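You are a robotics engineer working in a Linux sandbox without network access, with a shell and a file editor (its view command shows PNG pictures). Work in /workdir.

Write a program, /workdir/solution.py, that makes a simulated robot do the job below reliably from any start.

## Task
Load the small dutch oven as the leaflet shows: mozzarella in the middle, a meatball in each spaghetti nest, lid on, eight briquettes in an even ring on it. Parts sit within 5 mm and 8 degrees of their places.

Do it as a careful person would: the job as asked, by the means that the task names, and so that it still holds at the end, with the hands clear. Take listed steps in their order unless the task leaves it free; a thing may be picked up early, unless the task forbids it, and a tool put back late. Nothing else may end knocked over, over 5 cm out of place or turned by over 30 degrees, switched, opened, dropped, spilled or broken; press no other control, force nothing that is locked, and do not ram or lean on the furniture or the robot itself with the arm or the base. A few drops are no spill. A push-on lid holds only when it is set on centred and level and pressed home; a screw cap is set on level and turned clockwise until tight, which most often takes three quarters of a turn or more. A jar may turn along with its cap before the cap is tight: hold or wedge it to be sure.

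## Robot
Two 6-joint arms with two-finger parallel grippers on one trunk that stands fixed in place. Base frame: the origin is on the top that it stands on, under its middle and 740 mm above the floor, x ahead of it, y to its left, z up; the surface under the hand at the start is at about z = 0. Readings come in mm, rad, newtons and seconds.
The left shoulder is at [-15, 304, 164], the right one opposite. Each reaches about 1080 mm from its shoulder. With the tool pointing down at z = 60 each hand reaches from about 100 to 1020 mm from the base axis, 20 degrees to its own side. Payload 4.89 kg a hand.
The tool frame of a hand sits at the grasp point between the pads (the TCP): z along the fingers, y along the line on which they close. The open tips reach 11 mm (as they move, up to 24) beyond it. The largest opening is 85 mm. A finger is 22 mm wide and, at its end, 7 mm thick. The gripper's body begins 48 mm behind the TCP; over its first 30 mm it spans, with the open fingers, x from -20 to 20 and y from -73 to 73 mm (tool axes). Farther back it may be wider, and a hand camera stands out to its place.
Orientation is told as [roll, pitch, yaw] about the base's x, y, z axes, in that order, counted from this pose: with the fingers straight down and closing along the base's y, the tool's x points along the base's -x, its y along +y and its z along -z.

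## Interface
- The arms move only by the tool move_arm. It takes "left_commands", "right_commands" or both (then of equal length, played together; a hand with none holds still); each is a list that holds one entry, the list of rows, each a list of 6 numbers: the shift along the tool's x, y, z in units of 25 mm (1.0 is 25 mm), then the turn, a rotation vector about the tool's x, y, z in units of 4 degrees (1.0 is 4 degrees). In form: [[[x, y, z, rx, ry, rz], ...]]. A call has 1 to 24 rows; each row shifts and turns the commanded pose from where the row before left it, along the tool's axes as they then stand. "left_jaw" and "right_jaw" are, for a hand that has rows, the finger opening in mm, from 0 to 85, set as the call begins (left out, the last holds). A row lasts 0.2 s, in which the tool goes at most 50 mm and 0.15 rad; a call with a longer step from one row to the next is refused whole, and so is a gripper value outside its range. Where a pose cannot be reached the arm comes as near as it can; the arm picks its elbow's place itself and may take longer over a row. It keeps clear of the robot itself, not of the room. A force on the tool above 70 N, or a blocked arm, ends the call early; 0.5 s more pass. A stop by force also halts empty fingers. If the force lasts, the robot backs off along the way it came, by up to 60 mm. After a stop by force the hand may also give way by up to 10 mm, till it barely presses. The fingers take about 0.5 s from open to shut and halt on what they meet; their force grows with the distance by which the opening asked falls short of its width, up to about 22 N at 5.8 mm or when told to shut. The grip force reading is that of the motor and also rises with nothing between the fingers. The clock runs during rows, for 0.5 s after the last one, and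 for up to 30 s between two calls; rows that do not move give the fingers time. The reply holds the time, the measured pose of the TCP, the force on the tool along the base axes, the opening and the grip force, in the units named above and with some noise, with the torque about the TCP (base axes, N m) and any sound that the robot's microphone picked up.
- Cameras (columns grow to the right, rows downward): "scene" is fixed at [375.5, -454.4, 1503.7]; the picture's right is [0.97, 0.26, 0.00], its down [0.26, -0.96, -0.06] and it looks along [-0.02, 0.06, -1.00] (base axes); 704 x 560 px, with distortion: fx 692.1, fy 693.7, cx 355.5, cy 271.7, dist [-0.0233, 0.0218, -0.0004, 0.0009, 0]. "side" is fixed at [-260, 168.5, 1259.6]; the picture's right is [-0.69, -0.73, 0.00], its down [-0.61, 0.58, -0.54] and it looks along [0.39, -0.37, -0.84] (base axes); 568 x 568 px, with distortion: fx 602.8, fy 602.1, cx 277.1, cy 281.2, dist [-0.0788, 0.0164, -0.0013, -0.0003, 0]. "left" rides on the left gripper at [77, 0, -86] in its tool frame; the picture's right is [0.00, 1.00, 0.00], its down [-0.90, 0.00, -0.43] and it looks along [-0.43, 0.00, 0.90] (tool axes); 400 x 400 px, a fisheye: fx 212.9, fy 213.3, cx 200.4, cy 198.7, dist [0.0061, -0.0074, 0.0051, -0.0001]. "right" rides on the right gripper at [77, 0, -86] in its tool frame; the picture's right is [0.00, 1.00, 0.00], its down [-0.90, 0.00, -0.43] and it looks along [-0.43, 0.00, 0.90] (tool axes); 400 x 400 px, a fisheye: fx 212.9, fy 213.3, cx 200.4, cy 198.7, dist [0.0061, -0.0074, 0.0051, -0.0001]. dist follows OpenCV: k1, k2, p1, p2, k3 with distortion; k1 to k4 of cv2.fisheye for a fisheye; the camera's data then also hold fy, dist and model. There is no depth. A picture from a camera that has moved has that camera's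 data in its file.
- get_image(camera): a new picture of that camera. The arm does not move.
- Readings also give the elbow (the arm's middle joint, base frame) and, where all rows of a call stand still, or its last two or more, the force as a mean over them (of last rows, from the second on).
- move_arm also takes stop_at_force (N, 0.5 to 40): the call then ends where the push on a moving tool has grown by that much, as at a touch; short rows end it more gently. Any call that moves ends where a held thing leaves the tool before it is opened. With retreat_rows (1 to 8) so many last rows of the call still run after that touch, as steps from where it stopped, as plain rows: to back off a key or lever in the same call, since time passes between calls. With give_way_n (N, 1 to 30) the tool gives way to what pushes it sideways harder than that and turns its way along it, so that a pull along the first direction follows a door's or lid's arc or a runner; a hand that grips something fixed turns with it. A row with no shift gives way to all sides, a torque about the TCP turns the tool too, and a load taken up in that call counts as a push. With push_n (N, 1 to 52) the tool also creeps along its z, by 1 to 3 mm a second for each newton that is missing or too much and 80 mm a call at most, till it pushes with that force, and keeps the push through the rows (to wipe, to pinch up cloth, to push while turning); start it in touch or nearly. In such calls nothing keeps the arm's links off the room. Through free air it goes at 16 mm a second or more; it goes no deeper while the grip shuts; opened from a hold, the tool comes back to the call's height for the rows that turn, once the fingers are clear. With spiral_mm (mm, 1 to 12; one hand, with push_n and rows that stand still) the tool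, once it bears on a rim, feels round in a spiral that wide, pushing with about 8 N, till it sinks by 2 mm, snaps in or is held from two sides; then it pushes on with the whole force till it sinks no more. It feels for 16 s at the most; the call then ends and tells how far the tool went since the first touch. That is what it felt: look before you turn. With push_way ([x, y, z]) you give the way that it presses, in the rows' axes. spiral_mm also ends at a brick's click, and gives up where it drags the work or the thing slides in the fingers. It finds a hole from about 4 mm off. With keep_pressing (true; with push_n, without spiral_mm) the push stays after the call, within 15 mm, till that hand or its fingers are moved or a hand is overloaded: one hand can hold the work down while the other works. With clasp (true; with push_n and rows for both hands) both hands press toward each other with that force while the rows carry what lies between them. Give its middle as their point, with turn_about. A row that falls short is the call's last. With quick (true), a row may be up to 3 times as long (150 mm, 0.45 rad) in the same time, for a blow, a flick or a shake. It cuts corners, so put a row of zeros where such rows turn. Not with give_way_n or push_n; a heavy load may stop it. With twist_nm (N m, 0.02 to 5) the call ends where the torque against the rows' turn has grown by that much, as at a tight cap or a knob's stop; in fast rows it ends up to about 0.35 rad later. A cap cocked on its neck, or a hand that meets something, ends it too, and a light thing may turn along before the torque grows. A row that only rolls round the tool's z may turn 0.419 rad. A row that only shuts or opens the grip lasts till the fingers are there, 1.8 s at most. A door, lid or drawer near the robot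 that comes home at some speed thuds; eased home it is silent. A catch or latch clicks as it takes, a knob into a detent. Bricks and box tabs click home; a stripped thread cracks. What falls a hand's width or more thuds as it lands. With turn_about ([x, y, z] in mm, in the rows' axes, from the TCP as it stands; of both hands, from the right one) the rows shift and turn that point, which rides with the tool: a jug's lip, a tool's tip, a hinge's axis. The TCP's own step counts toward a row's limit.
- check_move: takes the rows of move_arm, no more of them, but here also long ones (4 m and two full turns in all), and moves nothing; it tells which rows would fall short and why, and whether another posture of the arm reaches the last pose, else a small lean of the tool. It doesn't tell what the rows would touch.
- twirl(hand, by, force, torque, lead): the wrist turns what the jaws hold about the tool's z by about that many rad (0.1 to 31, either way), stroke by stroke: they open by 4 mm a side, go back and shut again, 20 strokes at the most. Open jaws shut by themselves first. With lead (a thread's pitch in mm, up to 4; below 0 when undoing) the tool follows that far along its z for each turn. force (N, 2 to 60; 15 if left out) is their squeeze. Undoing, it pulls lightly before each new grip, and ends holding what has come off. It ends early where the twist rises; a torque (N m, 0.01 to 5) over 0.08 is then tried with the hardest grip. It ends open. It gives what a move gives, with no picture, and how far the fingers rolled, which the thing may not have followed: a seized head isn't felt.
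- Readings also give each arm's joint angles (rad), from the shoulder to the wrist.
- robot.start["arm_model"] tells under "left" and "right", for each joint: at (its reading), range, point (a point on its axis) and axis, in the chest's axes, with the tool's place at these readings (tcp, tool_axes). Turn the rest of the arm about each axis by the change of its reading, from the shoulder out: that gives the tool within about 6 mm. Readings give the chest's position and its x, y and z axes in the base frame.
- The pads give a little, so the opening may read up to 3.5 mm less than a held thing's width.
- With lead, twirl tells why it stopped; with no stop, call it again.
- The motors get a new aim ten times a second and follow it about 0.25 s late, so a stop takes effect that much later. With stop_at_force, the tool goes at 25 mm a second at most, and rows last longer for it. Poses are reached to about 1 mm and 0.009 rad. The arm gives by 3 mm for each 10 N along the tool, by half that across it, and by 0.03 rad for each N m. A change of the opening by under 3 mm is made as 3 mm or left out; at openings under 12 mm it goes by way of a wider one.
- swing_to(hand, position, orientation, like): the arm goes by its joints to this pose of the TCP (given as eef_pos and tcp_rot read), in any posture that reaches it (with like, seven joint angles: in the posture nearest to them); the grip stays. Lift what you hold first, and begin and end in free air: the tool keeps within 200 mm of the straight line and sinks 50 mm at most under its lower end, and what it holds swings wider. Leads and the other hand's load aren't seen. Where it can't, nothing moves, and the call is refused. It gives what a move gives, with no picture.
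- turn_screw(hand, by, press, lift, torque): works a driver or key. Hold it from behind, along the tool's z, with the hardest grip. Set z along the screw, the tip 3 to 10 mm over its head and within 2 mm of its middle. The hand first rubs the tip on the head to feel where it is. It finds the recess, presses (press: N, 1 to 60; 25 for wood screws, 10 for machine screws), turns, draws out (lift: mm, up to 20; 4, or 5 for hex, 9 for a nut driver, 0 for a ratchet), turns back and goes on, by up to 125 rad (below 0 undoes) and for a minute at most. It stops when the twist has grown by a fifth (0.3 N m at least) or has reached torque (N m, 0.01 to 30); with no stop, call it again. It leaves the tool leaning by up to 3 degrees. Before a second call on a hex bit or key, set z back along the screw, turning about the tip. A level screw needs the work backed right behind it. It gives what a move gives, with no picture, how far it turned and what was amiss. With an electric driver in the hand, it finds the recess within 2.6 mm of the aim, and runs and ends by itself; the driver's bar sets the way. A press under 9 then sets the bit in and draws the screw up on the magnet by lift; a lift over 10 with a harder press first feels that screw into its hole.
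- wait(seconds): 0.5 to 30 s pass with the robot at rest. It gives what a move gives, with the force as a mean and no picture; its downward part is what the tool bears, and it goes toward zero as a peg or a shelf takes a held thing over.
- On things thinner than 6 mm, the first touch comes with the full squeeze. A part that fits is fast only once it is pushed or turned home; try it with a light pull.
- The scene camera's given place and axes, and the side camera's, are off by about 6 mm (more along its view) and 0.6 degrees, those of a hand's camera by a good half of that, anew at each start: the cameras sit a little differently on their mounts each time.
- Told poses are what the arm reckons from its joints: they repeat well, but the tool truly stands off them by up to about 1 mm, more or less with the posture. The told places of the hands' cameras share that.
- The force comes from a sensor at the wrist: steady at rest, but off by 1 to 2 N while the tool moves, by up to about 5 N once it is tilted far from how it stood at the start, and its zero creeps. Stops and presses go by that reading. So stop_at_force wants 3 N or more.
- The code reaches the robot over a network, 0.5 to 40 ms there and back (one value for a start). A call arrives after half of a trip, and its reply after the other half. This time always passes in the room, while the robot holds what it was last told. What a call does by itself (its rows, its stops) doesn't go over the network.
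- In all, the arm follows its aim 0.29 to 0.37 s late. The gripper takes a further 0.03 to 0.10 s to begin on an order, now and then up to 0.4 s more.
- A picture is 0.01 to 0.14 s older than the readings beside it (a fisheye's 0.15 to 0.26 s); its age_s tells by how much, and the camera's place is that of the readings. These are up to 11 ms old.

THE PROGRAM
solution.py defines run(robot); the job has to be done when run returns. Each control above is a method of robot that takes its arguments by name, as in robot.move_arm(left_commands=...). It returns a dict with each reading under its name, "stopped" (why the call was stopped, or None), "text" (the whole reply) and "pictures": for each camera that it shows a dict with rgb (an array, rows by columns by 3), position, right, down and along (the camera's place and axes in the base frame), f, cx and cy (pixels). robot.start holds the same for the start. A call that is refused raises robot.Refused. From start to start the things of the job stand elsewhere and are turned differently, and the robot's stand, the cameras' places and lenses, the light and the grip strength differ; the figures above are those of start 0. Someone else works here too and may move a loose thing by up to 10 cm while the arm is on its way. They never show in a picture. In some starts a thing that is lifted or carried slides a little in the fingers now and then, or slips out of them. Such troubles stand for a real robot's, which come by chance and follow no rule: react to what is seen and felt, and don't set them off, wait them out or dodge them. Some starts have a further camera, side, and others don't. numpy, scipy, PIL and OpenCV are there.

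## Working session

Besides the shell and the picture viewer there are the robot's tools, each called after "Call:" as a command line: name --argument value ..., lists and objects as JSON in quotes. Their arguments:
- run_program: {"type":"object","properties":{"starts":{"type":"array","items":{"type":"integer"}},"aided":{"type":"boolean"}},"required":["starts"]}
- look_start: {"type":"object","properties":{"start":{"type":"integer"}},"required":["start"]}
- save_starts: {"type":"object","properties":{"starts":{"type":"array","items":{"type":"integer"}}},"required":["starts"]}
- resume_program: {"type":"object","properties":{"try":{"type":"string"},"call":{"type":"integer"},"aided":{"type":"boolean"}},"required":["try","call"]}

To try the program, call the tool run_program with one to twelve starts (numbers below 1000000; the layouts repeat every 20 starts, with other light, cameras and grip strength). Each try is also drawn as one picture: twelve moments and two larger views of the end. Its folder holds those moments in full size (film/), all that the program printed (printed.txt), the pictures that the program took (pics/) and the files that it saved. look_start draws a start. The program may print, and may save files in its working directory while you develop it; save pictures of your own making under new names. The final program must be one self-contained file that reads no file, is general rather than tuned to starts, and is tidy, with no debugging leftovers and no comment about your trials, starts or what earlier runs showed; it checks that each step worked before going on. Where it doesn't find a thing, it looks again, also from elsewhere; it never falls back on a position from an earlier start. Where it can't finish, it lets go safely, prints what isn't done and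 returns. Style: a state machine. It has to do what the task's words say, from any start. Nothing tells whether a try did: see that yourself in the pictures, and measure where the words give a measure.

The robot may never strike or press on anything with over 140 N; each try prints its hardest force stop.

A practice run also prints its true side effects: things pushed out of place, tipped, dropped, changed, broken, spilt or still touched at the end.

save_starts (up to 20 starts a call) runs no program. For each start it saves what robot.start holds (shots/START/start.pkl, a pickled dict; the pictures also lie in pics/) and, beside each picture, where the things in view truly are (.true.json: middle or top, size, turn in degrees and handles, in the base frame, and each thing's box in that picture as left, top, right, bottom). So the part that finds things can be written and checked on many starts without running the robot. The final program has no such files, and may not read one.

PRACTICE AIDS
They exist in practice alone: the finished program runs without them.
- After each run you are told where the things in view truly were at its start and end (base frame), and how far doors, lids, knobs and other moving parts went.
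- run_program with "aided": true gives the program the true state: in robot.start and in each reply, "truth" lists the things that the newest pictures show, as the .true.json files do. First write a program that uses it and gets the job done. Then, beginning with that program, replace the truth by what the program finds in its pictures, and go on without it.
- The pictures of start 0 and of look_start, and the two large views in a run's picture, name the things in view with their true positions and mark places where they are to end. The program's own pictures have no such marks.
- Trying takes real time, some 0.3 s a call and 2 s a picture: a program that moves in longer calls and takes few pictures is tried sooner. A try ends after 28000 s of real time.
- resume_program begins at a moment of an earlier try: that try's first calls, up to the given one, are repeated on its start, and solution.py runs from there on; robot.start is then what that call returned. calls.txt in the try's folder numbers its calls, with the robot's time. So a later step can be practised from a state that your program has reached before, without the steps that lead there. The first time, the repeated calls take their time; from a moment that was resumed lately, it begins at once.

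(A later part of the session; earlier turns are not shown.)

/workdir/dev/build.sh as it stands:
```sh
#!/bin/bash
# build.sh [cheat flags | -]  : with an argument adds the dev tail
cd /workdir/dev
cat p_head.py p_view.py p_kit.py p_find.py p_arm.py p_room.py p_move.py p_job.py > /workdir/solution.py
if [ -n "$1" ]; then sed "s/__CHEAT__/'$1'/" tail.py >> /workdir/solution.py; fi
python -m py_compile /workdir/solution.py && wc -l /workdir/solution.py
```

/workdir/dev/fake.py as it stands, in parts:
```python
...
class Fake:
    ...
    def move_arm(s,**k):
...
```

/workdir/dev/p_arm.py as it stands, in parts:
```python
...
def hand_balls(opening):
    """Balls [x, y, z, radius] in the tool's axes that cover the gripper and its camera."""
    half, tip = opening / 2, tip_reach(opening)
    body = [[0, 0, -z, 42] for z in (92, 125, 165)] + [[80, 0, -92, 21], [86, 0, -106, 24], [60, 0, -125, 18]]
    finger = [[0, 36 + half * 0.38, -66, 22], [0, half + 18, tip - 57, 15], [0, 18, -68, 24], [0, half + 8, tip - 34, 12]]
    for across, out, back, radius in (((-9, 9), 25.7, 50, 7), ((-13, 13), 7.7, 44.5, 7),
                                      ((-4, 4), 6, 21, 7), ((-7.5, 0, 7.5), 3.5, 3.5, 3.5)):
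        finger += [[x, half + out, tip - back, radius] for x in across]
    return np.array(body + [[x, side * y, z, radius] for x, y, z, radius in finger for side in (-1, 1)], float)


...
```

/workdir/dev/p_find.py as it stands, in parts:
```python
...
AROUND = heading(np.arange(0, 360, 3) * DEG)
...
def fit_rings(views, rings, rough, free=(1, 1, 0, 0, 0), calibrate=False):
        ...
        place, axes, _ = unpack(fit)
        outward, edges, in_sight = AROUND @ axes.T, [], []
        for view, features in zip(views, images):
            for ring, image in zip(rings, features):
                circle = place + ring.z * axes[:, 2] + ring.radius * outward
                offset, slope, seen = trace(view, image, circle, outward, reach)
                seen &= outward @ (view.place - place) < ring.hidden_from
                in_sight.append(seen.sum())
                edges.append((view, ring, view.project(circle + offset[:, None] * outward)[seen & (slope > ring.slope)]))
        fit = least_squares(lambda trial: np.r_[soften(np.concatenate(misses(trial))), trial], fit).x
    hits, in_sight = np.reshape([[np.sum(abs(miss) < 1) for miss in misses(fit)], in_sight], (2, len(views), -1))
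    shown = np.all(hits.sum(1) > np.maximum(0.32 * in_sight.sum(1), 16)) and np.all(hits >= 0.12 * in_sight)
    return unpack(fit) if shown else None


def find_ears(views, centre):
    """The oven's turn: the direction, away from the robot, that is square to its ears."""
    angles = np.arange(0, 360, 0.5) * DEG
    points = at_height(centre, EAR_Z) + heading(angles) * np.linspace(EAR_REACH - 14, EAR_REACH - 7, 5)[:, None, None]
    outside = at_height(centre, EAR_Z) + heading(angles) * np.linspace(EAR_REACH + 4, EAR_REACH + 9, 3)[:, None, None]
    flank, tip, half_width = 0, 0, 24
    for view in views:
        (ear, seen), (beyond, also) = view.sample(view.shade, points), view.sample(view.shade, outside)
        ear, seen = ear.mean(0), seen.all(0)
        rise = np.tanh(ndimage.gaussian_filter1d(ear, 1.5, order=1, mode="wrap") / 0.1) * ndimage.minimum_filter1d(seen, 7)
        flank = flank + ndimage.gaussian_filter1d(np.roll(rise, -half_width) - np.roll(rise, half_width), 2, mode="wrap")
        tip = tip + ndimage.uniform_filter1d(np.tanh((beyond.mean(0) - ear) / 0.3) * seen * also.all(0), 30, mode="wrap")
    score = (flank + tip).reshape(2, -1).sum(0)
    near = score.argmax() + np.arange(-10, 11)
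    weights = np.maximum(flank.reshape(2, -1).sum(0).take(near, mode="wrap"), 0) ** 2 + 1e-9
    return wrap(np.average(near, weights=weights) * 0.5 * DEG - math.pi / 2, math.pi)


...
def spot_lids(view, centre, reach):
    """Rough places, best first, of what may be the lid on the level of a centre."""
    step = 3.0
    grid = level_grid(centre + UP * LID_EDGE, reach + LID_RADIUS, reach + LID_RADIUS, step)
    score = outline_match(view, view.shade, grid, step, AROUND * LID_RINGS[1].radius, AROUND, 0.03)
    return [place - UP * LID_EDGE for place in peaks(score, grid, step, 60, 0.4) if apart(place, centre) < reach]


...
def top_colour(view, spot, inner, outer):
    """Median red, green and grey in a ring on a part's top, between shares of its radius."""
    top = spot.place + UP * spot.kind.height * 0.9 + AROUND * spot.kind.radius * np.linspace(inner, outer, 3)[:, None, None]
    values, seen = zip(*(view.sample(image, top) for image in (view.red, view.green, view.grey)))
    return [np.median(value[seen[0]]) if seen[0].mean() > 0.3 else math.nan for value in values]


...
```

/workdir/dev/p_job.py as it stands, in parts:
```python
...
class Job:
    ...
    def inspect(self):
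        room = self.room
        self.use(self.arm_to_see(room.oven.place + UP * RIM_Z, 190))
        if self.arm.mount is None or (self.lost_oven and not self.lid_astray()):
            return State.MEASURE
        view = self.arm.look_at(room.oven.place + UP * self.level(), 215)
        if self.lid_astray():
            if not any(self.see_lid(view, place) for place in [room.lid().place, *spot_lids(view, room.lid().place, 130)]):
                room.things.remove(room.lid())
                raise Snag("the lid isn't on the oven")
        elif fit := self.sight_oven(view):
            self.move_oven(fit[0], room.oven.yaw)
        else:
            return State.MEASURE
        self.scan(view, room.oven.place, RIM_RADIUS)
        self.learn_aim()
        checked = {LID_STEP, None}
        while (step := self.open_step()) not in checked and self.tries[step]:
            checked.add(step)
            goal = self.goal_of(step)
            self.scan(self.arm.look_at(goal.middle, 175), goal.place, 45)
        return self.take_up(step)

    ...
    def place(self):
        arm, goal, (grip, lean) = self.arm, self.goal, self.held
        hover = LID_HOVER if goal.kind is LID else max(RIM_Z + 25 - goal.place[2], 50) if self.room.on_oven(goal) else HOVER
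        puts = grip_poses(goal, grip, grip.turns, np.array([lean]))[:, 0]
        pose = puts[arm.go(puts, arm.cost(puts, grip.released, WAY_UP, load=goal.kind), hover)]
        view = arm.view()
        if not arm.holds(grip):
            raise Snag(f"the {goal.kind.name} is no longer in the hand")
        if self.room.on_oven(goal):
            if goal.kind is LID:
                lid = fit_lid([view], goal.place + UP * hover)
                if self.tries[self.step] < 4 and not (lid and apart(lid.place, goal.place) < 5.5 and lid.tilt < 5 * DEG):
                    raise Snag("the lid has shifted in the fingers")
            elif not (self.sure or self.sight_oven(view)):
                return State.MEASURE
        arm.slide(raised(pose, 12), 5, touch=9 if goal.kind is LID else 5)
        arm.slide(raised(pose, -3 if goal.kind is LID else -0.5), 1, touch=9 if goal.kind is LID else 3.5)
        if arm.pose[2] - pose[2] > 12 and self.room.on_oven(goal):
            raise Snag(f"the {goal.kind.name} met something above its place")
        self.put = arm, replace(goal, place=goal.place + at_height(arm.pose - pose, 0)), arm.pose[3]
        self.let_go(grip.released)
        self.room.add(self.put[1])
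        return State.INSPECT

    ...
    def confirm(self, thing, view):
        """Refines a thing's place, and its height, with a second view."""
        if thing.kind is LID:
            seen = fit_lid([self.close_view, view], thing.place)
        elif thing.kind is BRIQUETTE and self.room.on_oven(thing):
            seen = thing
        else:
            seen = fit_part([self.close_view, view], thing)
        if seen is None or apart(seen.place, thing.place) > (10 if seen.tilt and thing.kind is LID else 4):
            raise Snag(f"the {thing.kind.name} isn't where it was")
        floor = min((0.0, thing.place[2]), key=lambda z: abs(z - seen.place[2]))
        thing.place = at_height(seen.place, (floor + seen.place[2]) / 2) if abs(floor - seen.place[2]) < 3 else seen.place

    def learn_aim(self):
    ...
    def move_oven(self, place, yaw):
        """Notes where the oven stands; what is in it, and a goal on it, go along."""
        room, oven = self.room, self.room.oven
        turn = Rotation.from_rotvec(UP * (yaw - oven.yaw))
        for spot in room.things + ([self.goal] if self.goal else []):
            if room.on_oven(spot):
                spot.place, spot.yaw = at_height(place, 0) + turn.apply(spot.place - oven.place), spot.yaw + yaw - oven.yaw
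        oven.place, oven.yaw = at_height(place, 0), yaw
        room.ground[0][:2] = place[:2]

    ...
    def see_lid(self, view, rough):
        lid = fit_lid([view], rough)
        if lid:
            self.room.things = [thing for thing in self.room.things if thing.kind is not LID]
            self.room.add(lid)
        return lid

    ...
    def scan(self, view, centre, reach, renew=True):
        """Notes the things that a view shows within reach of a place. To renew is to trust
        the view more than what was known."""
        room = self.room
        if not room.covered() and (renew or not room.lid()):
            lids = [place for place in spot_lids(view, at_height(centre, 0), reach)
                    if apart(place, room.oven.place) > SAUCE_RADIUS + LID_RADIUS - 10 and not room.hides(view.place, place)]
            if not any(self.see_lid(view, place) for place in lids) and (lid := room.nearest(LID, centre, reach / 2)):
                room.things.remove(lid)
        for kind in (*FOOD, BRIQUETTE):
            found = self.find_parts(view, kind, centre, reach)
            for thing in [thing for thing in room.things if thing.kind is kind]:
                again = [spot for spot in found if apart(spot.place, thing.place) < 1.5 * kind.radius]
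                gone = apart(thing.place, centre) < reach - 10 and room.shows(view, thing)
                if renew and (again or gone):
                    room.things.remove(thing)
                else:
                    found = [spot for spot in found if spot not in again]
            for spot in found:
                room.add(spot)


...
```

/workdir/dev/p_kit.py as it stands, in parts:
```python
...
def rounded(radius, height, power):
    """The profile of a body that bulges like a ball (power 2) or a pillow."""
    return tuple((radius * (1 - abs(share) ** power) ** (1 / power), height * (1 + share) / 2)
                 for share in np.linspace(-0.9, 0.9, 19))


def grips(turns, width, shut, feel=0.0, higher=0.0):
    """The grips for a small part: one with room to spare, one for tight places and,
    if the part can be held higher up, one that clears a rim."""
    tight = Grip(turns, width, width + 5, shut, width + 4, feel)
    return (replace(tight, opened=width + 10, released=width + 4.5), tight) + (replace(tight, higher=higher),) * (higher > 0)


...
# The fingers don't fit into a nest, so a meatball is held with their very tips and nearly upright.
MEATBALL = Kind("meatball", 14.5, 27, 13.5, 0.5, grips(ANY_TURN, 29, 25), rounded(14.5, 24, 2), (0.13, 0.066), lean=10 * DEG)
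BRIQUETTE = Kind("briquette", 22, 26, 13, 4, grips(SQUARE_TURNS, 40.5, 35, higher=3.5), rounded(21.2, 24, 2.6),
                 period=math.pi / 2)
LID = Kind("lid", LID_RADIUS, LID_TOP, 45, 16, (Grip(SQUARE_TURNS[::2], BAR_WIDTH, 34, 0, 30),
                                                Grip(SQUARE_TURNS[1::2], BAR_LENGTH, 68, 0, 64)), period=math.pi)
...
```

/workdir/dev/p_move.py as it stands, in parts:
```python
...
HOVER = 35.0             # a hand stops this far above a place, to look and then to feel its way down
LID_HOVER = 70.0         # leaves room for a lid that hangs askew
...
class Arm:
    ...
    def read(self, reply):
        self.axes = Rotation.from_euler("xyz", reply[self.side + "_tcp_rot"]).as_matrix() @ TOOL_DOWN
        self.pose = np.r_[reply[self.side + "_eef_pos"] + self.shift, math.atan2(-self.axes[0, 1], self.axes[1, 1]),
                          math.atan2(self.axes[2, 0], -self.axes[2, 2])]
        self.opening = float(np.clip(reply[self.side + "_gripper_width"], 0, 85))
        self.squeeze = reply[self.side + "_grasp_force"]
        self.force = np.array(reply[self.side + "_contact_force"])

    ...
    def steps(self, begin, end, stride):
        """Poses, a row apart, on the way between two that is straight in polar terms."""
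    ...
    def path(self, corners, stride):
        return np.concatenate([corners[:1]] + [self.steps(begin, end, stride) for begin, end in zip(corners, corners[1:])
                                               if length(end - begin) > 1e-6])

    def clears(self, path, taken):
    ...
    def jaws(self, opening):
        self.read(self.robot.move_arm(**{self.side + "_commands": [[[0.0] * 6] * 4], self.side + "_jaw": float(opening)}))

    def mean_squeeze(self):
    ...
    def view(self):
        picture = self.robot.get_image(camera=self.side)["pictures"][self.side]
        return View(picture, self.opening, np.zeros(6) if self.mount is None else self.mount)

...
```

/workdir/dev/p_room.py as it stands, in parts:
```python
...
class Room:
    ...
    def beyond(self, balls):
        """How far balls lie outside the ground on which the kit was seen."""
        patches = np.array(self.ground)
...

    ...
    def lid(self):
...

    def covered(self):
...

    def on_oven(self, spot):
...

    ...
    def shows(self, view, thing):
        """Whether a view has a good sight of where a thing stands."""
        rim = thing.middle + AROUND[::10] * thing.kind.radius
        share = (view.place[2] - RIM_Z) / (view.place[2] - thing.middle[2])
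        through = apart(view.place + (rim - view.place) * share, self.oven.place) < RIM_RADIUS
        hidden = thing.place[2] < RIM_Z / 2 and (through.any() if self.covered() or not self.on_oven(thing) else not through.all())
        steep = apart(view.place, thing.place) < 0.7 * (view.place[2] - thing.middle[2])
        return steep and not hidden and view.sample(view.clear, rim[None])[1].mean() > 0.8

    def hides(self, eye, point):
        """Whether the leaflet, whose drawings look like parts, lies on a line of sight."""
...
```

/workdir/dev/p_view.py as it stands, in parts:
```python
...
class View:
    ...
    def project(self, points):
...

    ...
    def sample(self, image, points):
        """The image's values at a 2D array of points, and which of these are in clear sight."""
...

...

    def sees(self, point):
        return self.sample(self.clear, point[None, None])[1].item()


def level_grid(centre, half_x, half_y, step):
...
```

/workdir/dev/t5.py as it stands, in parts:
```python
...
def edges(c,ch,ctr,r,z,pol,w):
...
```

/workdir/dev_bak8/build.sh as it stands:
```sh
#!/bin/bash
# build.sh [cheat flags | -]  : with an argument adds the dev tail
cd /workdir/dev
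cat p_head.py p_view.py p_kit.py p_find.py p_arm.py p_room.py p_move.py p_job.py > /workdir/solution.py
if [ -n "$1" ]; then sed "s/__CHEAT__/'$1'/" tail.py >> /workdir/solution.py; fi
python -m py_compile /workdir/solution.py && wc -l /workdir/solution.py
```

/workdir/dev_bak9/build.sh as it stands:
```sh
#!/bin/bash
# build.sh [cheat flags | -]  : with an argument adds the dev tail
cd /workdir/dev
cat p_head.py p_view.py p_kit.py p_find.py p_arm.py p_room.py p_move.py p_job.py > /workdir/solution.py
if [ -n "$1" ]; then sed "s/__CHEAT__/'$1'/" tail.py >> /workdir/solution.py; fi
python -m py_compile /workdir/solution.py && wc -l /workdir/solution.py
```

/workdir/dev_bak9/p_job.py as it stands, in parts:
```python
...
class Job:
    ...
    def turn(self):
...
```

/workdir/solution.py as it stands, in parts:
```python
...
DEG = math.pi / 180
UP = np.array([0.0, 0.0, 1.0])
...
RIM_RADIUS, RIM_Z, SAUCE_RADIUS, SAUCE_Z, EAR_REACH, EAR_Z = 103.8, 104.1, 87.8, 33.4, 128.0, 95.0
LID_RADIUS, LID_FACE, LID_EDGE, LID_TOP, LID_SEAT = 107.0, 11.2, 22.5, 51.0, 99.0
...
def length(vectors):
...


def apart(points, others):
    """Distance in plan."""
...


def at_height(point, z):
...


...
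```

```bash
cd /workdir/dev; cp -r /workdir/dev /workdir/dev_bak10 2>/dev/null; cat > tidy10.py <<'E'
import re
def sub(f,a,b):
    s=open(f).read()
    assert s.count(a)==1,(f,a,s.count(a))
    open(f,'w').write(s.replace(a,b))
sub('p_view.py','''
    def sees(self, point):
        return self.sample(self.clear, point[None, None])[1].item()
''','')
sub('p_kit.py','''    return (replace(tight, opened=width + 10, released=width + 4.5), tight) + (replace(tight, higher=higher),) * (higher > 0)
''','''    roomy = replace(tight, opened=width + 10, released=width + 4.5)
    return (roomy, tight, replace(tight, higher=higher)) if higher else (roomy, tight)
''')
sub('p_kit.py','''rounded(14.5, 24, 2), (0.13, 0.066), lean=10 * DEG)''','''rounded(14.5, 24, 2), (0.13, 0.066),
                lean=10 * DEG)''')
sub('p_find.py','''                edges.append((view, ring, view.project(circle + offset[:, None] * outward)[seen & (slope > ring.slope)]))
''','''                pixels = view.project(circle + offset[:, None] * outward)
                edges.append((view, ring, pixels[seen & (slope > ring.slope)]))
''')
sub('p_find.py','''        rise = np.tanh(ndimage.gaussian_filter1d(ear, 1.5, order=1, mode="wrap") / 0.1) * ndimage.minimum_filter1d(seen, 7)
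        flank = flank + ndimage.gaussian_filter1d(np.roll(rise, -half_width) - np.roll(rise, half_width), 2, mode="wrap")
        tip = tip + ndimage.uniform_filter1d(np.tanh((beyond.mean(0) - ear) / 0.3) * seen * also.all(0), 30, mode="wrap")
''','''        slope = ndimage.gaussian_filter1d(ear, 1.5, order=1, mode="wrap")
        rise = np.tanh(slope / 0.1) * ndimage.minimum_filter1d(seen, 7)
        darker = np.tanh((beyond.mean(0) - ear) / 0.3) * seen * also.all(0)
        flank += ndimage.gaussian_filter1d(np.roll(rise, -half_width) - np.roll(rise, half_width), 2, mode="wrap")
        tip += ndimage.uniform_filter1d(darker, 30, mode="wrap")
''')
sub('p_find.py','''    top = spot.place + UP * spot.kind.height * 0.9 + AROUND * spot.kind.radius * np.linspace(inner, outer, 3)[:, None, None]
''','''    shares = np.linspace(inner, outer, 3)[:, None, None]
    top = spot.place + UP * spot.kind.height * 0.9 + AROUND * spot.kind.radius * shares
''')
s=open('p_find.py').read(); s=re.sub(r'\btrial\b','guess',s); open('p_find.py','w').write(s)
sub('p_arm.py','''[0, 18, -68, 24], [0, half + 8, tip - 34, 12]]''','''[0, 18, -68, 24],
              [0, half + 8, tip - 34, 12]]''')
sub('p_room.py','''        hidden = thing.place[2] < RIM_Z / 2 and (through.any() if self.covered() or not self.on_oven(thing) else not through.all())
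''','''        in_open_oven = self.on_oven(thing) and not self.covered()
        hidden = thing.place[2] < RIM_Z / 2 and (not through.all() if in_open_oven else through.any())
''')
sub('p_move.py','''        return np.concatenate([corners[:1]] + [self.steps(begin, end, stride) for begin, end in zip(corners, corners[1:])
                                               if length(end - begin) > 1e-6])
''','''        legs = [(begin, end) for begin, end in zip(corners, corners[1:]) if length(end - begin) > 1e-6]
        return np.concatenate([corners[:1]] + [self.steps(begin, end, stride) for begin, end in legs])
''')
sub('p_move.py','''        self.read(self.robot.move_arm(**{self.side + "_commands": [[[0.0] * 6] * 4], self.side + "_jaw": float(opening)}))
''','''        order = {self.side + "_commands": [[[0.0] * 6] * 4], self.side + "_jaw": float(opening)}
        self.read(self.robot.move_arm(**order))
''')
sub('p_job.py','''            if not any(self.see_lid(view, place) for place in [room.lid().place, *spot_lids(view, room.lid().place, 130)]):
''','''            guesses = [room.lid().place, *spot_lids(view, room.lid().place, 130)]
            if not any(self.see_lid(view, place) for place in guesses):
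''')
sub('p_job.py','''        hover = LID_HOVER if goal.kind is LID else max(RIM_Z + 25 - goal.place[2], 50) if self.room.on_oven(goal) else HOVER
''','''        over_rim = max(RIM_Z + 25 - goal.place[2], 50)
        hover = LID_HOVER if goal.kind is LID else over_rim if self.room.on_oven(goal) else HOVER
''')
sub('p_job.py','''                if self.tries[self.step] < 4 and not (lid and apart(lid.place, goal.place) < 5.5 and lid.tilt < 5 * DEG):
''','''                hangs_true = lid and apart(lid.place, goal.place) < 5.5 and lid.tilt < 5 * DEG
                if self.tries[self.step] < 4 and not hangs_true:
''')
sub('p_job.py','''        thing.place = at_height(seen.place, (floor + seen.place[2]) / 2) if abs(floor - seen.place[2]) < 3 else seen.place
''','''        rests = abs(floor - seen.place[2]) < 3
        thing.place = at_height(seen.place, (floor + seen.place[2]) / 2) if rests else seen.place
''')
sub('p_job.py','''                spot.place, spot.yaw = at_height(place, 0) + turn.apply(spot.place - oven.place), spot.yaw + yaw - oven.yaw
''','''                spot.place = at_height(place, 0) + turn.apply(spot.place - oven.place)
                spot.yaw = spot.yaw + yaw - oven.yaw
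''')
sub('p_job.py','''                    if apart(place, room.oven.place) > SAUCE_RADIUS + LID_RADIUS - 10 and not room.hides(view.place, place)]
''','''                    if apart(place, room.oven.place) > SAUCE_RADIUS + LID_RADIUS - 10
                    and not room.hides(view.place, place)]
''')
E
python tidy10.py && ./build.sh && awk 'length>120' ../solution.py | wc -l; grep -n "guess" p_find.py; grep -n "sees(" *.py | head; sed -n 1,30p fake.py
```

```text
1640 /workdir/solution.py
0
85:    def unpack(guess):
87:        values[leeway > 0] = guess * leeway[leeway > 0]
90:    def misses(guess):
91:        place, axes, mount = unpack(guess)
113:        fit = least_squares(lambda guess: np.r_[soften(np.concatenate(misses(guess))), guess], fit).x
fake.py:70:        if not v.sees(t.middle) or length(v.place-t.middle)>520: return False
sol_025.py:170:    def sees(self, point):
t49.py:55:                if apart(v.place,sp.place)<0.5*(v.place[2]-sp.place[2]) and v.sees(sp.place): M.learn(v,sp)
t50.py:12:            learn.append((v,[sp for sp in tray(run,i,l,v) if apart(v.place,sp.place)<0.5*(v.place[2]-sp.place[2]) and v.sees(sp.place)]))
tidy10.py:7:    def sees(self, point):
"""offline kinematic run of the job with truth perception"""
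import sys, time, io, contextlib, traceback
import lib
from lib import *
G=vars(lib)
np.set_printoptions(precision=0,suppress=True,linewidth=200)
RM=pickle.load(open('/workdir/dev/rooms.pkl','rb')); KN={k.name:k for k in (MOZZARELLA,NEST,MEATBALL,BRIQUETTE,LID)}
TILT=math.atan2(.43,.9); CAM=np.array([[0,-math.cos(TILT),-math.sin(TILT)],[1,0,0],[0,-math.sin(TILT),math.cos(TILT)]])
class Refused(Exception): pass
class Fake:
    Refused=Refused
    def __init__(s,lay,trouble=0,seed=0):
        s.start=start(lay%20); o,lp,ly,T=RM[lay%20]; s.rng=np.random.default_rng(seed+lay); s.trouble=trouble
        s.w=Room(Spot(o.copy()),Spot(lp,ly),[Spot(p.copy(),y,KN[k]) for p,y,k in T])
        s.st={k:dict(p=np.array(s.start[k+'_eef_pos'],float),R=Rotation.from_euler('xyz',s.start[k+'_tcp_rot']).as_matrix()@TOOL_DOWN,w=85.,held=None) for k in('left','right')}
        s.t=0; s.calls=0; s.pics=0; s.events=[]; s.moved=False
    def reply(s,stopped=None):
        r=dict(stopped=stopped,text='',time_s=s.t); s.calls+=1
        for k,a in s.st.items():
            r[k+'_eef_pos']=a['p'].copy(); r[k+'_tcp_rot']=Rotation.from_matrix(a['R']@TOOL_DOWN).as_euler('xyz'); r[k+'_gripper_width']=a['w']; r[k+'_grasp_force']=10. if a['held'] else 0.; r[k+'_contact_force']=[0,0,0]; r[k+'_torque']=[0,0,0]
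        return r
    def wait(s,seconds): s.t+=seconds; return s.reply()
    def check_move(s,**k): return dict(text='fine')
    def settle(s,t):
        if t.kind is LID: t.place=at_height(t.place,(LID_SEAT if apart(t.place,s.w.oven.place)<3.2 else LID_SEAT+4) if apart(t.place,s.w.oven.place)<100 else 0)
        else: t.place=s.w.stand(t.kind,t.place).place
        s.w.things.append(t)
    def clear(s,t,p): return apart(p,s.w.oven.place)>t.kind.radius+RIM_RADIUS+8 and all(apart(p,o.place)>t.kind.radius+o.kind.radius+2 for o in s.w.things if o is not t) and all(apart(p,s.start['arm_model'][k]['point'][0][:2]@np.array(s.start['chest axes'])[:2]+s.start['chest position'])>t.kind.radius+85 for k in s.st) and (p-s.w.leaflet.place)[0]<-t.kind.radius+(0 if abs((p-s.w.leaflet.place)[1])<210+t.kind.radius else 120) and p[0]>80+t.kind.radius/2
    def move_arm(s,**k):
        side='left' if 'left_commands' in k else 'right'; a=s.st[side]; rows=k[side+'_commands'][0]; s.t+=0.5
```

```bash
cd /workdir/dev; sed -i 's/not v.sees(t.middle)/not v.sample(v.clear,t.middle[None,None])[1].item()/' fake.py; timeout 400 python fake.py 0 9 14 2>&1 | tail -8; ./build.sh; md5sum ../solution.py; tail -5 ../solution.py
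```

```text
0 OK  t=632 calls=297 pics=71 states=72 cpu=51 ev 0 
9 OK  t=650 calls=305 pics=72 states=75 cpu=47 ev 0 
14 OK  t=615 calls=287 pics=70 states=70 cpu=32 ev 0 
1640 /workdir/solution.py
99362778333568c9f3c088060f4db2e3  ../solution.py
                room.add(spot)


def run(robot):
    Job(robot).run()
```

Call:
run_program --starts '[134,135,136,137,138,139,140,141,142,143]' --aided false

```text
start 134: the program ran to its end; ended at 887 s after 544 calls; force stops 0; side effects: none; picture: runs/049_start134/film.png
truly, at the start (base frame, mm): small oven lid middle [236.0, -800.0, 26.0], turned 38.0 degrees; mozzarella piece middle [144.0, -148.0, 15.0], turned 120.0 degrees; spaghetti nest middle [209.0, -120.0, 17.0], turned -60.0 degrees; frozen meatball middle [173.0, -200.0, 18.0], turned -60.0 degrees; spaghetti nest middle [249.0, -191.0, 17.0], turned 10.0 degrees; frozen meatball middle [203.0, -252.0, 18.0], turned 40.0 degrees; spaghetti nest middle [290.0, -263.0, 17.0], turned 80.0 degrees; frozen meatball middle [233.0, -304.0, 18.0], turned 140.0 degrees; quick-light briquette middle [465.0, -102.0, 17.0], turned -94.0 degrees; quick-light briquette middle [459.0, -169.0, 17.0], turned -90.0 degrees; quick-light briquette middle [453.0, -237.0, 17.0], turned -97.0 degrees; quick-light briquette middle [447.0, -305.0, 17.0], turned -100.0 degrees; quick-light briquette middle [533.0, -108.0, 17.0], turned -102.0 degrees; quick-light briquette middle [527.0, -175.0, 17.0], turned -101.0 degrees; quick-light briquette middle [521.0, -243.0, 17.0], turned -96.0 degrees; quick-light briquette middle [515.0, -311.0, 17.0], turned -102.0 degrees
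truly, at the end (base frame, mm): small oven lid middle [236.0, -800.0, 26.0], turned 38.0 degrees; mozzarella piece middle [318.0, -500.0, 44.0], turned 31.0 degrees; spaghetti nest middle [293.0, -544.0, 46.0], turned 33.0 degrees; frozen meatball middle [289.0, -456.0, 58.0], turned -7.0 degrees; spaghetti nest middle [291.0, -456.0, 46.0], turned -33.0 degrees; frozen meatball middle [418.0, -420.0, 13.0], turned -105.0 degrees; spaghetti nest middle [369.0, -498.0, 46.0], turned 22.0 degrees; frozen meatball middle [293.0, -544.0, 58.0], turned -142.0 degrees; quick-light briquette middle [465.0, -102.0, 17.0], turned -94.0 degrees; quick-light briquette middle [459.0, -169.0, 17.0], turned -90.0 degrees; quick-light briquette middle [453.0, -237.0, 17.0], turned -97.0 degrees; quick-light briquette middle [447.0, -305.0, 17.0], turned -100.0 degrees; quick-light briquette middle [533.0, -108.0, 17.0], turned -102.0 degrees; quick-light briquette middle [527.0, -175.0, 17.0], turned -101.0 degrees; quick-light briquette middle [521.0, -243.0, 17.0], turned -96.0 degrees; quick-light briquette middle [515.0, -311.0, 17.0], turned -102.0 degrees
pick: stopped in row 5 (right hand): the held thing left the tool; the commanded pose is now the measured one
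place: stopped in row 14 (right hand): the held thing left the tool; the commanded pose is now the measured one
pick: there is no free way for the right arm
pick: the meatball isn't where it was
pick: the meatball isn't where it was
pick: the meatball isn't where it was
pick: the meatball isn't where it was
pick: the meatball isn't where it was
pick: the meatball isn't where it was
Not done: 1 x meatball, 1 x lid, 8 x briquette

start 135: the program ran to its end; ended at 876 s after 550 calls; force stops 0; side effects: none; picture: runs/049_start135/film.png
truly, at the start (base frame, mm): small oven lid middle [259.0, -297.0, 26.0], turned 97.0 degrees; mozzarella piece middle [206.0, 410.0, 15.0], turned 78.0 degrees; spaghetti nest middle [272.0, 388.0, 17.0], turned -102.0 degrees; frozen meatball middle [193.0, 352.0, 18.0], turned -102.0 degrees; spaghetti nest middle [255.0, 308.0, 17.0], turned -32.0 degrees; frozen meatball middle [180.0, 293.0, 18.0], turned -2.0 degrees; spaghetti nest middle [238.0, 227.0, 17.0], turned 38.0 degrees; frozen meatball middle [168.0, 234.0, 18.0], turned 98.0 degrees; quick-light briquette middle [448.0, 402.0, 17.0], turned -91.0 degrees; quick-light briquette middle [446.0, 334.0, 17.0], turned -87.0 degrees; quick-light briquette middle [443.0, 266.0, 17.0], turned -94.0 degrees; quick-light briquette middle [441.0, 198.0, 17.0], turned -97.0 degrees; quick-light briquette middle [516.0, 400.0, 17.0], turned -99.0 degrees; quick-light briquette middle [514.0, 332.0, 17.0], turned -98.0 degrees; quick-light briquette middle [511.0, 264.0, 17.0], turned -93.0 degrees; quick-light briquette middle [509.0, 196.0, 17.0], turned -99.0 degrees
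truly, at the end (base frame, mm): small oven lid middle [325.0, 1.0, 124.0], turned 90.0 degrees; mozzarella piece middle [326.0, 0.0, 44.0], turned 48.0 degrees; spaghetti nest middle [299.0, -46.0, 46.0], turned -43.0 degrees; frozen meatball middle [298.0, -45.0, 58.0], turned -55.0 degrees; spaghetti nest middle [299.0, 46.0, 46.0], turned -63.0 degrees; frozen meatball middle [300.0, 45.0, 58.0], turned 14.0 degrees; frozen meatball middle [378.0, -2.0, 58.0], turned 141.0 degrees; quick-light briquette middle [325.0, 71.0, 123.0], turned 0.0 degrees; quick-light briquette middle [375.0, -50.0, 123.0], turned -46.0 degrees; quick-light briquette middle [324.0, -70.0, 123.0], turned 0.0 degrees; quick-light briquette middle [274.0, -52.0, 123.0], turned 45.0 degrees; quick-light briquette middle [375.0, 51.0, 123.0], turned -135.0 degrees; quick-light briquette middle [397.0, 0.0, 123.0], turned 90.0 degrees; quick-light briquette middle [276.0, 51.0, 123.0], turned -135.0 degrees; quick-light briquette middle [255.0, 0.0, 123.0], turned -90.0 degrees; grooved post middle [468.0, 636.0, 74.0], turned -90.0 degrees
pick: the meatball isn't where it was
The oven is loaded.

start 136: the program ran to its end; ended at 1075 s after 663 calls; force stops 0; side effects: none; picture: runs/049_start136/film.png
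truly, at the start (base frame, mm): small oven lid middle [290.0, -481.0, 26.0], turned -159.0 degrees; mozzarella piece middle [159.0, 192.0, 15.0], turned 87.0 degrees; spaghetti nest middle [229.0, 180.0, 17.0], turned -93.0 degrees; frozen meatball middle [156.0, 132.0, 18.0], turned -93.0 degrees; spaghetti nest middle [224.0, 98.0, 17.0], turned -23.0 degrees; frozen meatball middle [152.0, 72.0, 18.0], turned 7.0 degrees; spaghetti nest middle [219.0, 16.0, 17.0], turned 47.0 degrees; frozen meatball middle [149.0, 12.0, 18.0], turned 107.0 degrees; quick-light briquette middle [416.0, 202.0, 17.0], turned -84.0 degrees; quick-light briquette middle [422.0, 134.0, 17.0], turned -80.0 degrees; quick-light briquette middle [428.0, 66.0, 17.0], turned -87.0 degrees; quick-light briquette middle [434.0, -2.0, 17.0], turned -90.0 degrees; quick-light briquette middle [484.0, 207.0, 17.0], turned -92.0 degrees; quick-light briquette middle [489.0, 140.0, 17.0], turned -91.0 degrees; quick-light briquette middle [495.0, 72.0, 17.0], turned -86.0 degrees; quick-light briquette middle [501.0, 4.0, 17.0], turned -92.0 degrees
truly, at the end (base frame, mm): small oven lid middle [326.0, -200.0, 124.0], turned -90.0 degrees; mozzarella piece middle [324.0, -199.0, 44.0], turned 117.0 degrees; spaghetti nest middle [300.0, -245.0, 46.0], turned -52.0 degrees; frozen meatball middle [298.0, -245.0, 58.0], turned 71.0 degrees; spaghetti nest middle [300.0, -154.0, 46.0], turned 5.0 degrees; frozen meatball middle [378.0, -200.0, 58.0], turned 20.0 degrees; spaghetti nest middle [377.0, -201.0, 46.0], turned 16.0 degrees; frozen meatball middle [300.0, -154.0, 58.0], turned 109.0 degrees; quick-light briquette middle [400.0, -200.0, 123.0], turned -90.0 degrees; quick-light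 briquette middle [377.0, -250.0, 123.0], turned -134.0 degrees; quick-light briquette middle [255.0, -199.0, 123.0], turned -91.0 degrees; quick-light briquette middle [275.0, -250.0, 123.0], turned -135.0 degrees; quick-light briquette middle [377.0, -150.0, 123.0], turned -45.0 degrees; quick-light briquette middle [328.0, -128.0, 123.0], turned 0.0 degrees; quick-light briquette middle [276.0, -149.0, 123.0], turned -135.0 degrees; quick-light briquette middle [325.0, -271.0, 123.0], turned -90.0 degrees
place: the nest is no longer in the hand
The oven is loaded.

start 137: the program ran to its end; ended at 791 s after 507 calls; force stops 0; side effects: none; picture: runs/049_start137/film.png
truly, at the start (base frame, mm): small oven lid middle [183.0, -797.0, 26.0], turned 161.0 degrees; mozzarella piece middle [153.0, -133.0, 15.0], turned 93.0 degrees; spaghetti nest middle [224.0, -138.0, 17.0], turned -87.0 degrees; frozen meatball middle [156.0, -193.0, 18.0], turned -87.0 degrees; spaghetti nest middle [228.0, -220.0, 17.0], turned -17.0 degrees; frozen meatball middle [159.0, -253.0, 18.0], turned 13.0 degrees; spaghetti nest middle [232.0, -301.0, 17.0], turned 53.0 degrees; frozen meatball middle [162.0, -313.0, 18.0], turned 113.0 degrees; quick-light briquette middle [430.0, -106.0, 17.0], turned -79.0 degrees; quick-light briquette middle [443.0, -173.0, 17.0], turned -74.0 degrees; quick-light briquette middle [455.0, -240.0, 17.0], turned -81.0 degrees; quick-light briquette middle [468.0, -306.0, 17.0], turned -84.0 degrees; quick-light briquette middle [497.0, -93.0, 17.0], turned -86.0 degrees; quick-light briquette middle [510.0, -160.0, 17.0], turned -85.0 degrees; quick-light briquette middle [522.0, -227.0, 17.0], turned -80.0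 degrees; quick-light briquette middle [535.0, -294.0, 17.0], turned -86.0 degrees
truly, at the end (base frame, mm): small oven lid middle [327.0, -498.0, 124.0], turned -90.0 degrees; mozzarella piece middle [326.0, -501.0, 44.0], turned 18.0 degrees; spaghetti nest middle [299.0, -546.0, 46.0], turned -87.0 degrees; frozen meatball middle [378.0, -500.0, 58.0], turned -168.0 degrees; spaghetti nest middle [378.0, -499.0, 46.0], turned -61.0 degrees; frozen meatball middle [297.0, -454.0, 58.0], turned -61.0 degrees; spaghetti nest middle [299.0, -454.0, 46.0], turned -53.0 degrees; frozen meatball middle [298.0, -548.0, 58.0], turned 65.0 degrees; quick-light briquette middle [399.0, -499.0, 123.0], turned -91.0 degrees; quick-light briquette middle [377.0, -548.0, 123.0], turned -135.0 degrees; quick-light briquette middle [277.0, -450.0, 123.0], turned -45.0 degrees; quick-light briquette middle [275.0, -548.0, 123.0], turned -136.0 degrees; quick-light briquette middle [378.0, -449.0, 123.0], turned 135.0 degrees; quick-light briquette middle [328.0, -429.0, 123.0], turned 0.0 degrees; quick-light briquette middle [326.0, -570.0, 123.0], turned -90.0 degrees; quick-light briquette middle [256.0, -498.0, 123.0], turned 90.0 degrees
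The oven is loaded.

start 138: the program ran to its end; ended at 867 s after 539 calls; force stops 0; side effects: none; picture: runs/049_start138/film.png
truly, at the start (base frame, mm): small oven lid middle [306.0, -376.0, 26.0], turned 106.0 degrees; mozzarella piece middle [235.0, 273.0, 15.0], turned 83.0 degrees; spaghetti nest middle [304.0, 256.0, 17.0], turned -97.0 degrees; frozen meatball middle [228.0, 213.0, 18.0], turned -97.0 degrees; spaghetti nest middle [294.0, 175.0, 17.0], turned -27.0 degrees; frozen meatball middle [221.0, 153.0, 18.0], turned 3.0 degrees; spaghetti nest middle [284.0, 93.0, 17.0], turned 43.0 degrees; frozen meatball middle [214.0, 94.0, 18.0], turned 103.0 degrees; quick-light briquette middle [442.0, 302.0, 17.0], turned -83.0 degrees; quick-light briquette middle [449.0, 234.0, 17.0], turned -79.0 degrees; quick-light briquette middle [456.0, 166.0, 17.0], turned -86.0 degrees; quick-light briquette middle [463.0, 99.0, 17.0], turned -89.0 degrees; quick-light briquette middle [510.0, 308.0, 17.0], turned -91.0 degrees; quick-light briquette middle [517.0, 241.0, 17.0], turned -90.0 degrees; quick-light briquette middle [523.0, 173.0, 17.0], turned -85.0 degrees; quick-light briquette middle [530.0, 106.0, 17.0], turned -91.0 degrees
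truly, at the end (base frame, mm): small oven lid middle [325.0, -102.0, 124.0], turned 91.0 degrees; mozzarella piece middle [324.0, -101.0, 44.0], turned 54.0 degrees; spaghetti nest middle [300.0, -146.0, 46.0], turned 53.0 degrees; frozen meatball middle [301.0, -145.0, 58.0], turned -111.0 degrees; spaghetti nest middle [298.0, -54.0, 46.0], turned -117.0 degrees; frozen meatball middle [299.0, -55.0, 58.0], turned -14.0 degrees; spaghetti nest middle [378.0, -100.0, 46.0], turned 104.0 degrees; frozen meatball middle [377.0, -100.0, 58.0], turned 90.0 degrees; quick-light briquette middle [397.0, -100.0, 123.0], turned -179.0 degrees; quick-light briquette middle [376.0, -150.0, 123.0], turned 45.0 degrees; quick-light briquette middle [254.0, -103.0, 123.0], turned -89.0 degrees; quick-light briquette middle [275.0, -151.0, 123.0], turned 46.0 degrees; quick-light briquette middle [375.0, -50.0, 123.0], turned 46.0 degrees; quick-light briquette middle [324.0, -29.0, 123.0], turned -180.0 degrees; quick-light briquette middle [327.0, -174.0, 123.0], turned 1.0 degrees; quick-light briquette middle [274.0, -50.0, 123.0], turned -44.0 degrees
The oven is loaded.

start 139: the program ran to its end; ended at 920 s after 561 calls; force stops 0; side effects: none; picture: runs/049_start139/film.png
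truly, at the start (base frame, mm): small oven lid middle [348.0, -413.0, 26.0], turned -116.0 degrees; mozzarella piece middle [185.0, 286.0, 15.0], turned 98.0 degrees; spaghetti nest middle [255.0, 288.0, 17.0], turned -82.0 degrees; frozen meatball middle [193.0, 226.0, 18.0], turned -82.0 degrees; spaghetti nest middle [267.0, 207.0, 17.0], turned -12.0 degrees; frozen meatball middle [202.0, 167.0, 18.0], turned 18.0 degrees; spaghetti nest middle [279.0, 125.0, 17.0], turned 58.0 degrees; frozen meatball middle [211.0, 107.0, 18.0], turned 118.0 degrees; quick-light briquette middle [410.0, 285.0, 17.0], turned -85.0 degrees; quick-light briquette middle [415.0, 218.0, 17.0], turned -81.0 degrees; quick-light briquette middle [420.0, 150.0, 17.0], turned -88.0 degrees; quick-light briquette middle [425.0, 82.0, 17.0], turned -91.0 degrees; quick-light briquette middle [478.0, 290.0, 17.0], turned -93.0 degrees; quick-light briquette middle [483.0, 222.0, 17.0], turned -92.0 degrees; quick-light briquette middle [488.0, 155.0, 17.0], turned -87.0 degrees; quick-light briquette middle [492.0, 87.0, 17.0], turned -93.0 degrees
truly, at the end (base frame, mm): small oven lid middle [326.0, -100.0, 124.0], turned -90.0 degrees; mozzarella piece middle [326.0, -100.0, 44.0], turned 83.0 degrees; spaghetti nest middle [299.0, -144.0, 46.0], turned 8.0 degrees; frozen meatball middle [300.0, -143.0, 58.0], turned -110.0 degrees; spaghetti nest middle [300.0, -55.0, 46.0], turned 3.0 degrees; frozen meatball middle [301.0, -56.0, 58.0], turned 4.0 degrees; spaghetti nest middle [379.0, -99.0, 46.0], turned 164.0 degrees; frozen meatball middle [378.0, -100.0, 58.0], turned 118.0 degrees; quick-light briquette middle [399.0, -101.0, 123.0], turned -90.0 degrees; quick-light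 briquette middle [376.0, -149.0, 123.0], turned 45.0 degrees; quick-light briquette middle [256.0, -100.0, 123.0], turned 90.0 degrees; quick-light briquette middle [276.0, -149.0, 123.0], turned 45.0 degrees; quick-light briquette middle [376.0, -50.0, 123.0], turned 45.0 degrees; quick-light briquette middle [325.0, -28.0, 123.0], turned 90.0 degrees; quick-light briquette middle [275.0, -49.0, 123.0], turned -135.0 degrees; quick-light briquette middle [325.0, -170.0, 123.0], turned -90.0 degrees
The oven is loaded.

start 140: the program ran to its end; ended at 945 s after 578 calls; force stops 0; side effects: none; picture: runs/049_start140/film.png
truly, at the start (base frame, mm): small oven lid middle [244.0, -683.0, 26.0], turned 104.0 degrees; mozzarella piece middle [240.0, -7.0, 15.0], turned 65.0 degrees; spaghetti nest middle [300.0, -44.0, 17.0], turned -115.0 degrees; frozen meatball middle [214.0, -61.0, 18.0], turned -115.0 degrees; spaghetti nest middle [265.0, -118.0, 17.0], turned -45.0 degrees; frozen meatball middle [188.0, -116.0, 18.0], turned -15.0 degrees; spaghetti nest middle [230.0, -193.0, 17.0], turned 25.0 degrees; frozen meatball middle [163.0, -170.0, 18.0], turned 85.0 degrees; quick-light briquette middle [436.0, -4.0, 17.0], turned -83.0 degrees; quick-light briquette middle [443.0, -72.0, 17.0], turned -79.0 degrees; quick-light briquette middle [450.0, -140.0, 17.0], turned -86.0 degrees; quick-light briquette middle [457.0, -207.0, 17.0], turned -89.0 degrees; quick-light briquette middle [504.0, 3.0, 17.0], turned -91.0 degrees; quick-light briquette middle [511.0, -65.0, 17.0], turned -90.0 degrees; quick-light briquette middle [517.0, -133.0, 17.0], turned -85.0 degrees; quick-light briquette middle [524.0, -200.0, 17.0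], turned -91.0 degrees
truly, at the end (base frame, mm): small oven lid middle [324.0, -397.0, 124.0], turned 90.0 degrees; mozzarella piece middle [326.0, -399.0, 44.0], turned 49.0 degrees; spaghetti nest middle [299.0, -442.0, 46.0], turned -41.0 degrees; frozen meatball middle [375.0, -398.0, 58.0], turned 170.0 degrees; spaghetti nest middle [300.0, -355.0, 46.0], turned 13.0 degrees; frozen meatball middle [298.0, -355.0, 58.0], turned -20.0 degrees; spaghetti nest middle [375.0, -398.0, 46.0], turned 10.0 degrees; frozen meatball middle [299.0, -443.0, 58.0], turned 9.0 degrees; quick-light briquette middle [252.0, -395.0, 123.0], turned 90.0 degrees; quick-light briquette middle [394.0, -397.0, 123.0], turned -90.0 degrees; quick-light briquette middle [273.0, -347.0, 123.0], turned 45.0 degrees; quick-light briquette middle [274.0, -447.0, 123.0], turned -45.0 degrees; quick-light briquette middle [324.0, -467.0, 123.0], turned 89.0 degrees; quick-light briquette middle [375.0, -346.0, 123.0], turned 135.0 degrees; quick-light briquette middle [323.0, -325.0, 123.0], turned 180.0 degrees; quick-light briquette middle [373.0, -449.0, 123.0], turned -135.0 degrees
place: the nest is no longer in the hand
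The oven is loaded.

start 141: the program ran to its end; ended at 185 s after 96 calls; force stops 0; side effects: none; picture: runs/049_start141/film.png
truly, at the start (base frame, mm): small oven lid middle [321.0, -518.0, 26.0], turned 98.0 degrees; mozzarella piece middle [195.0, 145.0, 15.0], turned 92.0 degrees; spaghetti nest middle [265.0, 140.0, 17.0], turned -88.0 degrees; frozen meatball middle [197.0, 85.0, 18.0], turned -88.0 degrees; spaghetti nest middle [269.0, 58.0, 17.0], turned -18.0 degrees; frozen meatball middle [200.0, 25.0, 18.0], turned 12.0 degrees; spaghetti nest middle [272.0, -24.0, 17.0], turned 52.0 degrees; frozen meatball middle [203.0, -35.0, 18.0], turned 112.0 degrees; quick-light briquette middle [479.0, 157.0, 17.0], turned -99.0 degrees; quick-light briquette middle [467.0, 90.0, 17.0], turned -94.0 degrees; quick-light briquette middle [456.0, 23.0, 17.0], turned -102.0 degrees; quick-light briquette middle [444.0, -44.0, 17.0], turned -104.0 degrees; quick-light briquette middle [546.0, 145.0, 17.0], turned -106.0 degrees; quick-light briquette middle [534.0, 78.0, 17.0], turned -106.0 degrees; quick-light briquette middle [523.0, 11.0, 17.0], turned -101.0 degrees; quick-light briquette middle [511.0, -56.0, 17.0], turned -106.0 degrees
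truly, at the end (base frame, mm): small oven lid middle [321.0, -518.0, 26.0], turned 98.0 degrees; mozzarella piece middle [195.0, 145.0, 15.0], turned 92.0 degrees; spaghetti nest middle [265.0, 140.0, 17.0], turned -88.0 degrees; frozen meatball middle [197.0, 85.0, 18.0], turned -88.0 degrees; spaghetti nest middle [269.0, 58.0, 17.0], turned -18.0 degrees; frozen meatball middle [200.0, 25.0, 18.0], turned 12.0 degrees; spaghetti nest middle [272.0, -24.0, 17.0], turned 52.0 degrees; frozen meatball middle [203.0, -35.0, 18.0], turned 112.0 degrees; quick-light briquette middle [479.0, 157.0, 17.0], turned -99.0 degrees; quick-light briquette middle [467.0, 90.0, 17.0], turned -94.0 degrees; quick-light briquette middle [456.0, 23.0, 17.0], turned -102.0 degrees; quick-light briquette middle [444.0, -44.0, 17.0], turned -104.0 degrees; quick-light briquette middle [546.0, 145.0, 17.0], turned -106.0 degrees; quick-light briquette middle [534.0, 78.0, 17.0], turned -106.0 degrees; quick-light briquette middle [523.0, 11.0, 17.0], turned -101.0 degrees; quick-light briquette middle [511.0, -56.0, 17.0], turned -106.0 degrees
No mozzarella is to be found.
Not done: 1 x mozzarella, 3 x nest, 3 x meatball, 1 x lid, 8 x briquette

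start 142: the program ran to its end; ended at 810 s after 515 calls; force stops 0; side effects: none; picture: runs/049_start142/film.png
truly, at the start (base frame, mm): small oven lid middle [259.0, -828.0, 26.0], turned 150.0 degrees; mozzarella piece middle [225.0, -105.0, 15.0], turned 74.0 degrees; spaghetti nest middle [290.0, -132.0, 17.0], turned -106.0 degrees; frozen meatball middle [208.0, -163.0, 18.0], turned -106.0 degrees; spaghetti nest middle [268.0, -211.0, 17.0], turned -36.0 degrees; frozen meatball middle [192.0, -221.0, 18.0], turned -6.0 degrees; spaghetti nest middle [246.0, -290.0, 17.0], turned 34.0 degrees; frozen meatball middle [176.0, -279.0, 18.0], turned 94.0 degrees; quick-light briquette middle [439.0, -105.0, 17.0], turned -96.0 degrees; quick-light briquette middle [431.0, -173.0, 17.0], turned -92.0 degrees; quick-light briquette middle [422.0, -240.0, 17.0], turned -99.0 degrees; quick-light briquette middle [413.0, -307.0, 17.0], turned -102.0 degrees; quick-light briquette middle [507.0, -114.0, 17.0], turned -104.0 degrees; quick-light briquette middle [498.0, -181.0, 17.0], turned -103.0 degrees; quick-light briquette middle [489.0, -249.0, 17.0], turned -98.0 degrees; quick-light briquette middle [481.0, -316.0, 17.0], turned -104.0 degrees
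truly, at the end (base frame, mm): small oven lid middle [259.0, -828.0, 26.0], turned 150.0 degrees; mozzarella piece middle [325.0, -500.0, 44.0], turned 15.0 degrees; spaghetti nest middle [299.0, -454.0, 46.0], turned -136.0 degrees; frozen meatball middle [208.0, -163.0, 18.0], turned -106.0 degrees; spaghetti nest middle [377.0, -500.0, 46.0], turned -141.0 degrees; frozen meatball middle [192.0, -221.0, 18.0], turned -6.0 degrees; spaghetti nest middle [390.0, -383.0, 13.0], turned -30.0 degrees; frozen meatball middle [177.0, -279.0, 18.0], turned 94.0 degrees; quick-light briquette middle [439.0, -105.0, 17.0], turned -96.0 degrees; quick-light briquette middle [431.0, -173.0, 17.0], turned -92.0 degrees; quick-light briquette middle [422.0, -240.0, 17.0], turned -99.0 degrees; quick-light briquette middle [413.0, -307.0, 17.0], turned -102.0 degrees; quick-light briquette middle [507.0, -114.0, 17.0], turned -104.0 degrees; quick-light briquette middle [498.0, -181.0, 17.0], turned -103.0 degrees; quick-light briquette middle [489.0, -249.0, 17.0], turned -98.0 degrees; quick-light briquette middle [481.0, -316.0, 17.0], turned -104.0 degrees
  return _methods._mean(a, axis=axis, dtype=dtype,
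  ret = ret.dtype.type(ret / rcount)
pick: the nest has stayed behind
place: the nest is no longer in the hand
approach: the nest lies upside down
approach: the nest lies upside down
approach: the nest lies upside down
approach: the nest lies upside down
approach: there is no free way for the left arm
inspect: there is no free way for the left arm
inspect: there is no free way for the left arm
inspect: there is no free way for the left arm
approach: the nest lies upside down
approach: the nest lies upside down
approach: the nest lies upside down
approach: the nest lies upside down
Not done: 1 x nest, 3 x meatball, 1 x lid, 8 x briquette
finish: there is no free way for the left arm

start 143: the program ran to its end; ended at 820 s after 511 calls; force stops 0; side effects: none; picture: runs/049_start143/film.png
truly, at the start (base frame, mm): small oven lid middle [257.0, -683.0, 26.0], turned 159.0 degrees; mozzarella piece middle [177.0, -33.0, 15.0], turned 100.0 degrees; spaghetti nest middle [247.0, -29.0, 17.0], turned -80.0 degrees; frozen meatball middle [187.0, -92.0, 18.0], turned -80.0 degrees; spaghetti nest middle [261.0, -110.0, 17.0], turned -10.0 degrees; frozen meatball middle [197.0, -152.0, 18.0], turned 20.0 degrees; spaghetti nest middle [275.0, -191.0, 17.0], turned 60.0 degrees; frozen meatball middle [208.0, -211.0, 18.0], turned 120.0 degrees; quick-light briquette middle [399.0, -5.0, 17.0], turned -85.0 degrees; quick-light briquette middle [404.0, -73.0, 17.0], turned -81.0 degrees; quick-light briquette middle [409.0, -141.0, 17.0], turned -88.0 degrees; quick-light briquette middle [414.0, -208.0, 17.0], turned -90.0 degrees; quick-light briquette middle [467.0, 0.0, 17.0], turned -92.0 degrees; quick-light briquette middle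 [472.0, -68.0, 17.0], turned -92.0 degrees; quick-light briquette middle [477.0, -136.0, 17.0], turned -87.0 degrees; quick-light briquette middle [482.0, -203.0, 17.0], turned -92.0 degrees
truly, at the end (base frame, mm): small oven lid middle [325.0, -400.0, 124.0], turned 89.0 degrees; mozzarella piece middle [326.0, -401.0, 44.0], turned 40.0 degrees; spaghetti nest middle [298.0, -444.0, 46.0], turned 145.0 degrees; frozen meatball middle [379.0, -399.0, 58.0], turned -141.0 degrees; spaghetti nest middle [299.0, -355.0, 46.0], turned -56.0 degrees; frozen meatball middle [299.0, -353.0, 58.0], turned -25.0 degrees; spaghetti nest middle [377.0, -400.0, 46.0], turned -29.0 degrees; frozen meatball middle [299.0, -445.0, 58.0], turned 87.0 degrees; quick-light briquette middle [396.0, -400.0, 123.0], turned 179.0 degrees; quick-light briquette middle [375.0, -450.0, 123.0], turned 135.0 degrees; quick-light briquette middle [254.0, -398.0, 123.0], turned 0.0 degrees; quick-light briquette middle [273.0, -449.0, 123.0], turned -45.0 degrees; quick-light briquette middle [375.0, -350.0, 123.0], turned 45.0 degrees; quick-light briquette middle [324.0, -328.0, 123.0], turned 180.0 degrees; quick-light briquette middle [323.0, -469.0, 123.0], turned -1.0 degrees; quick-light briquette middle [274.0, -348.0, 123.0], turned 135.0 degrees
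The oven is loaded.
```

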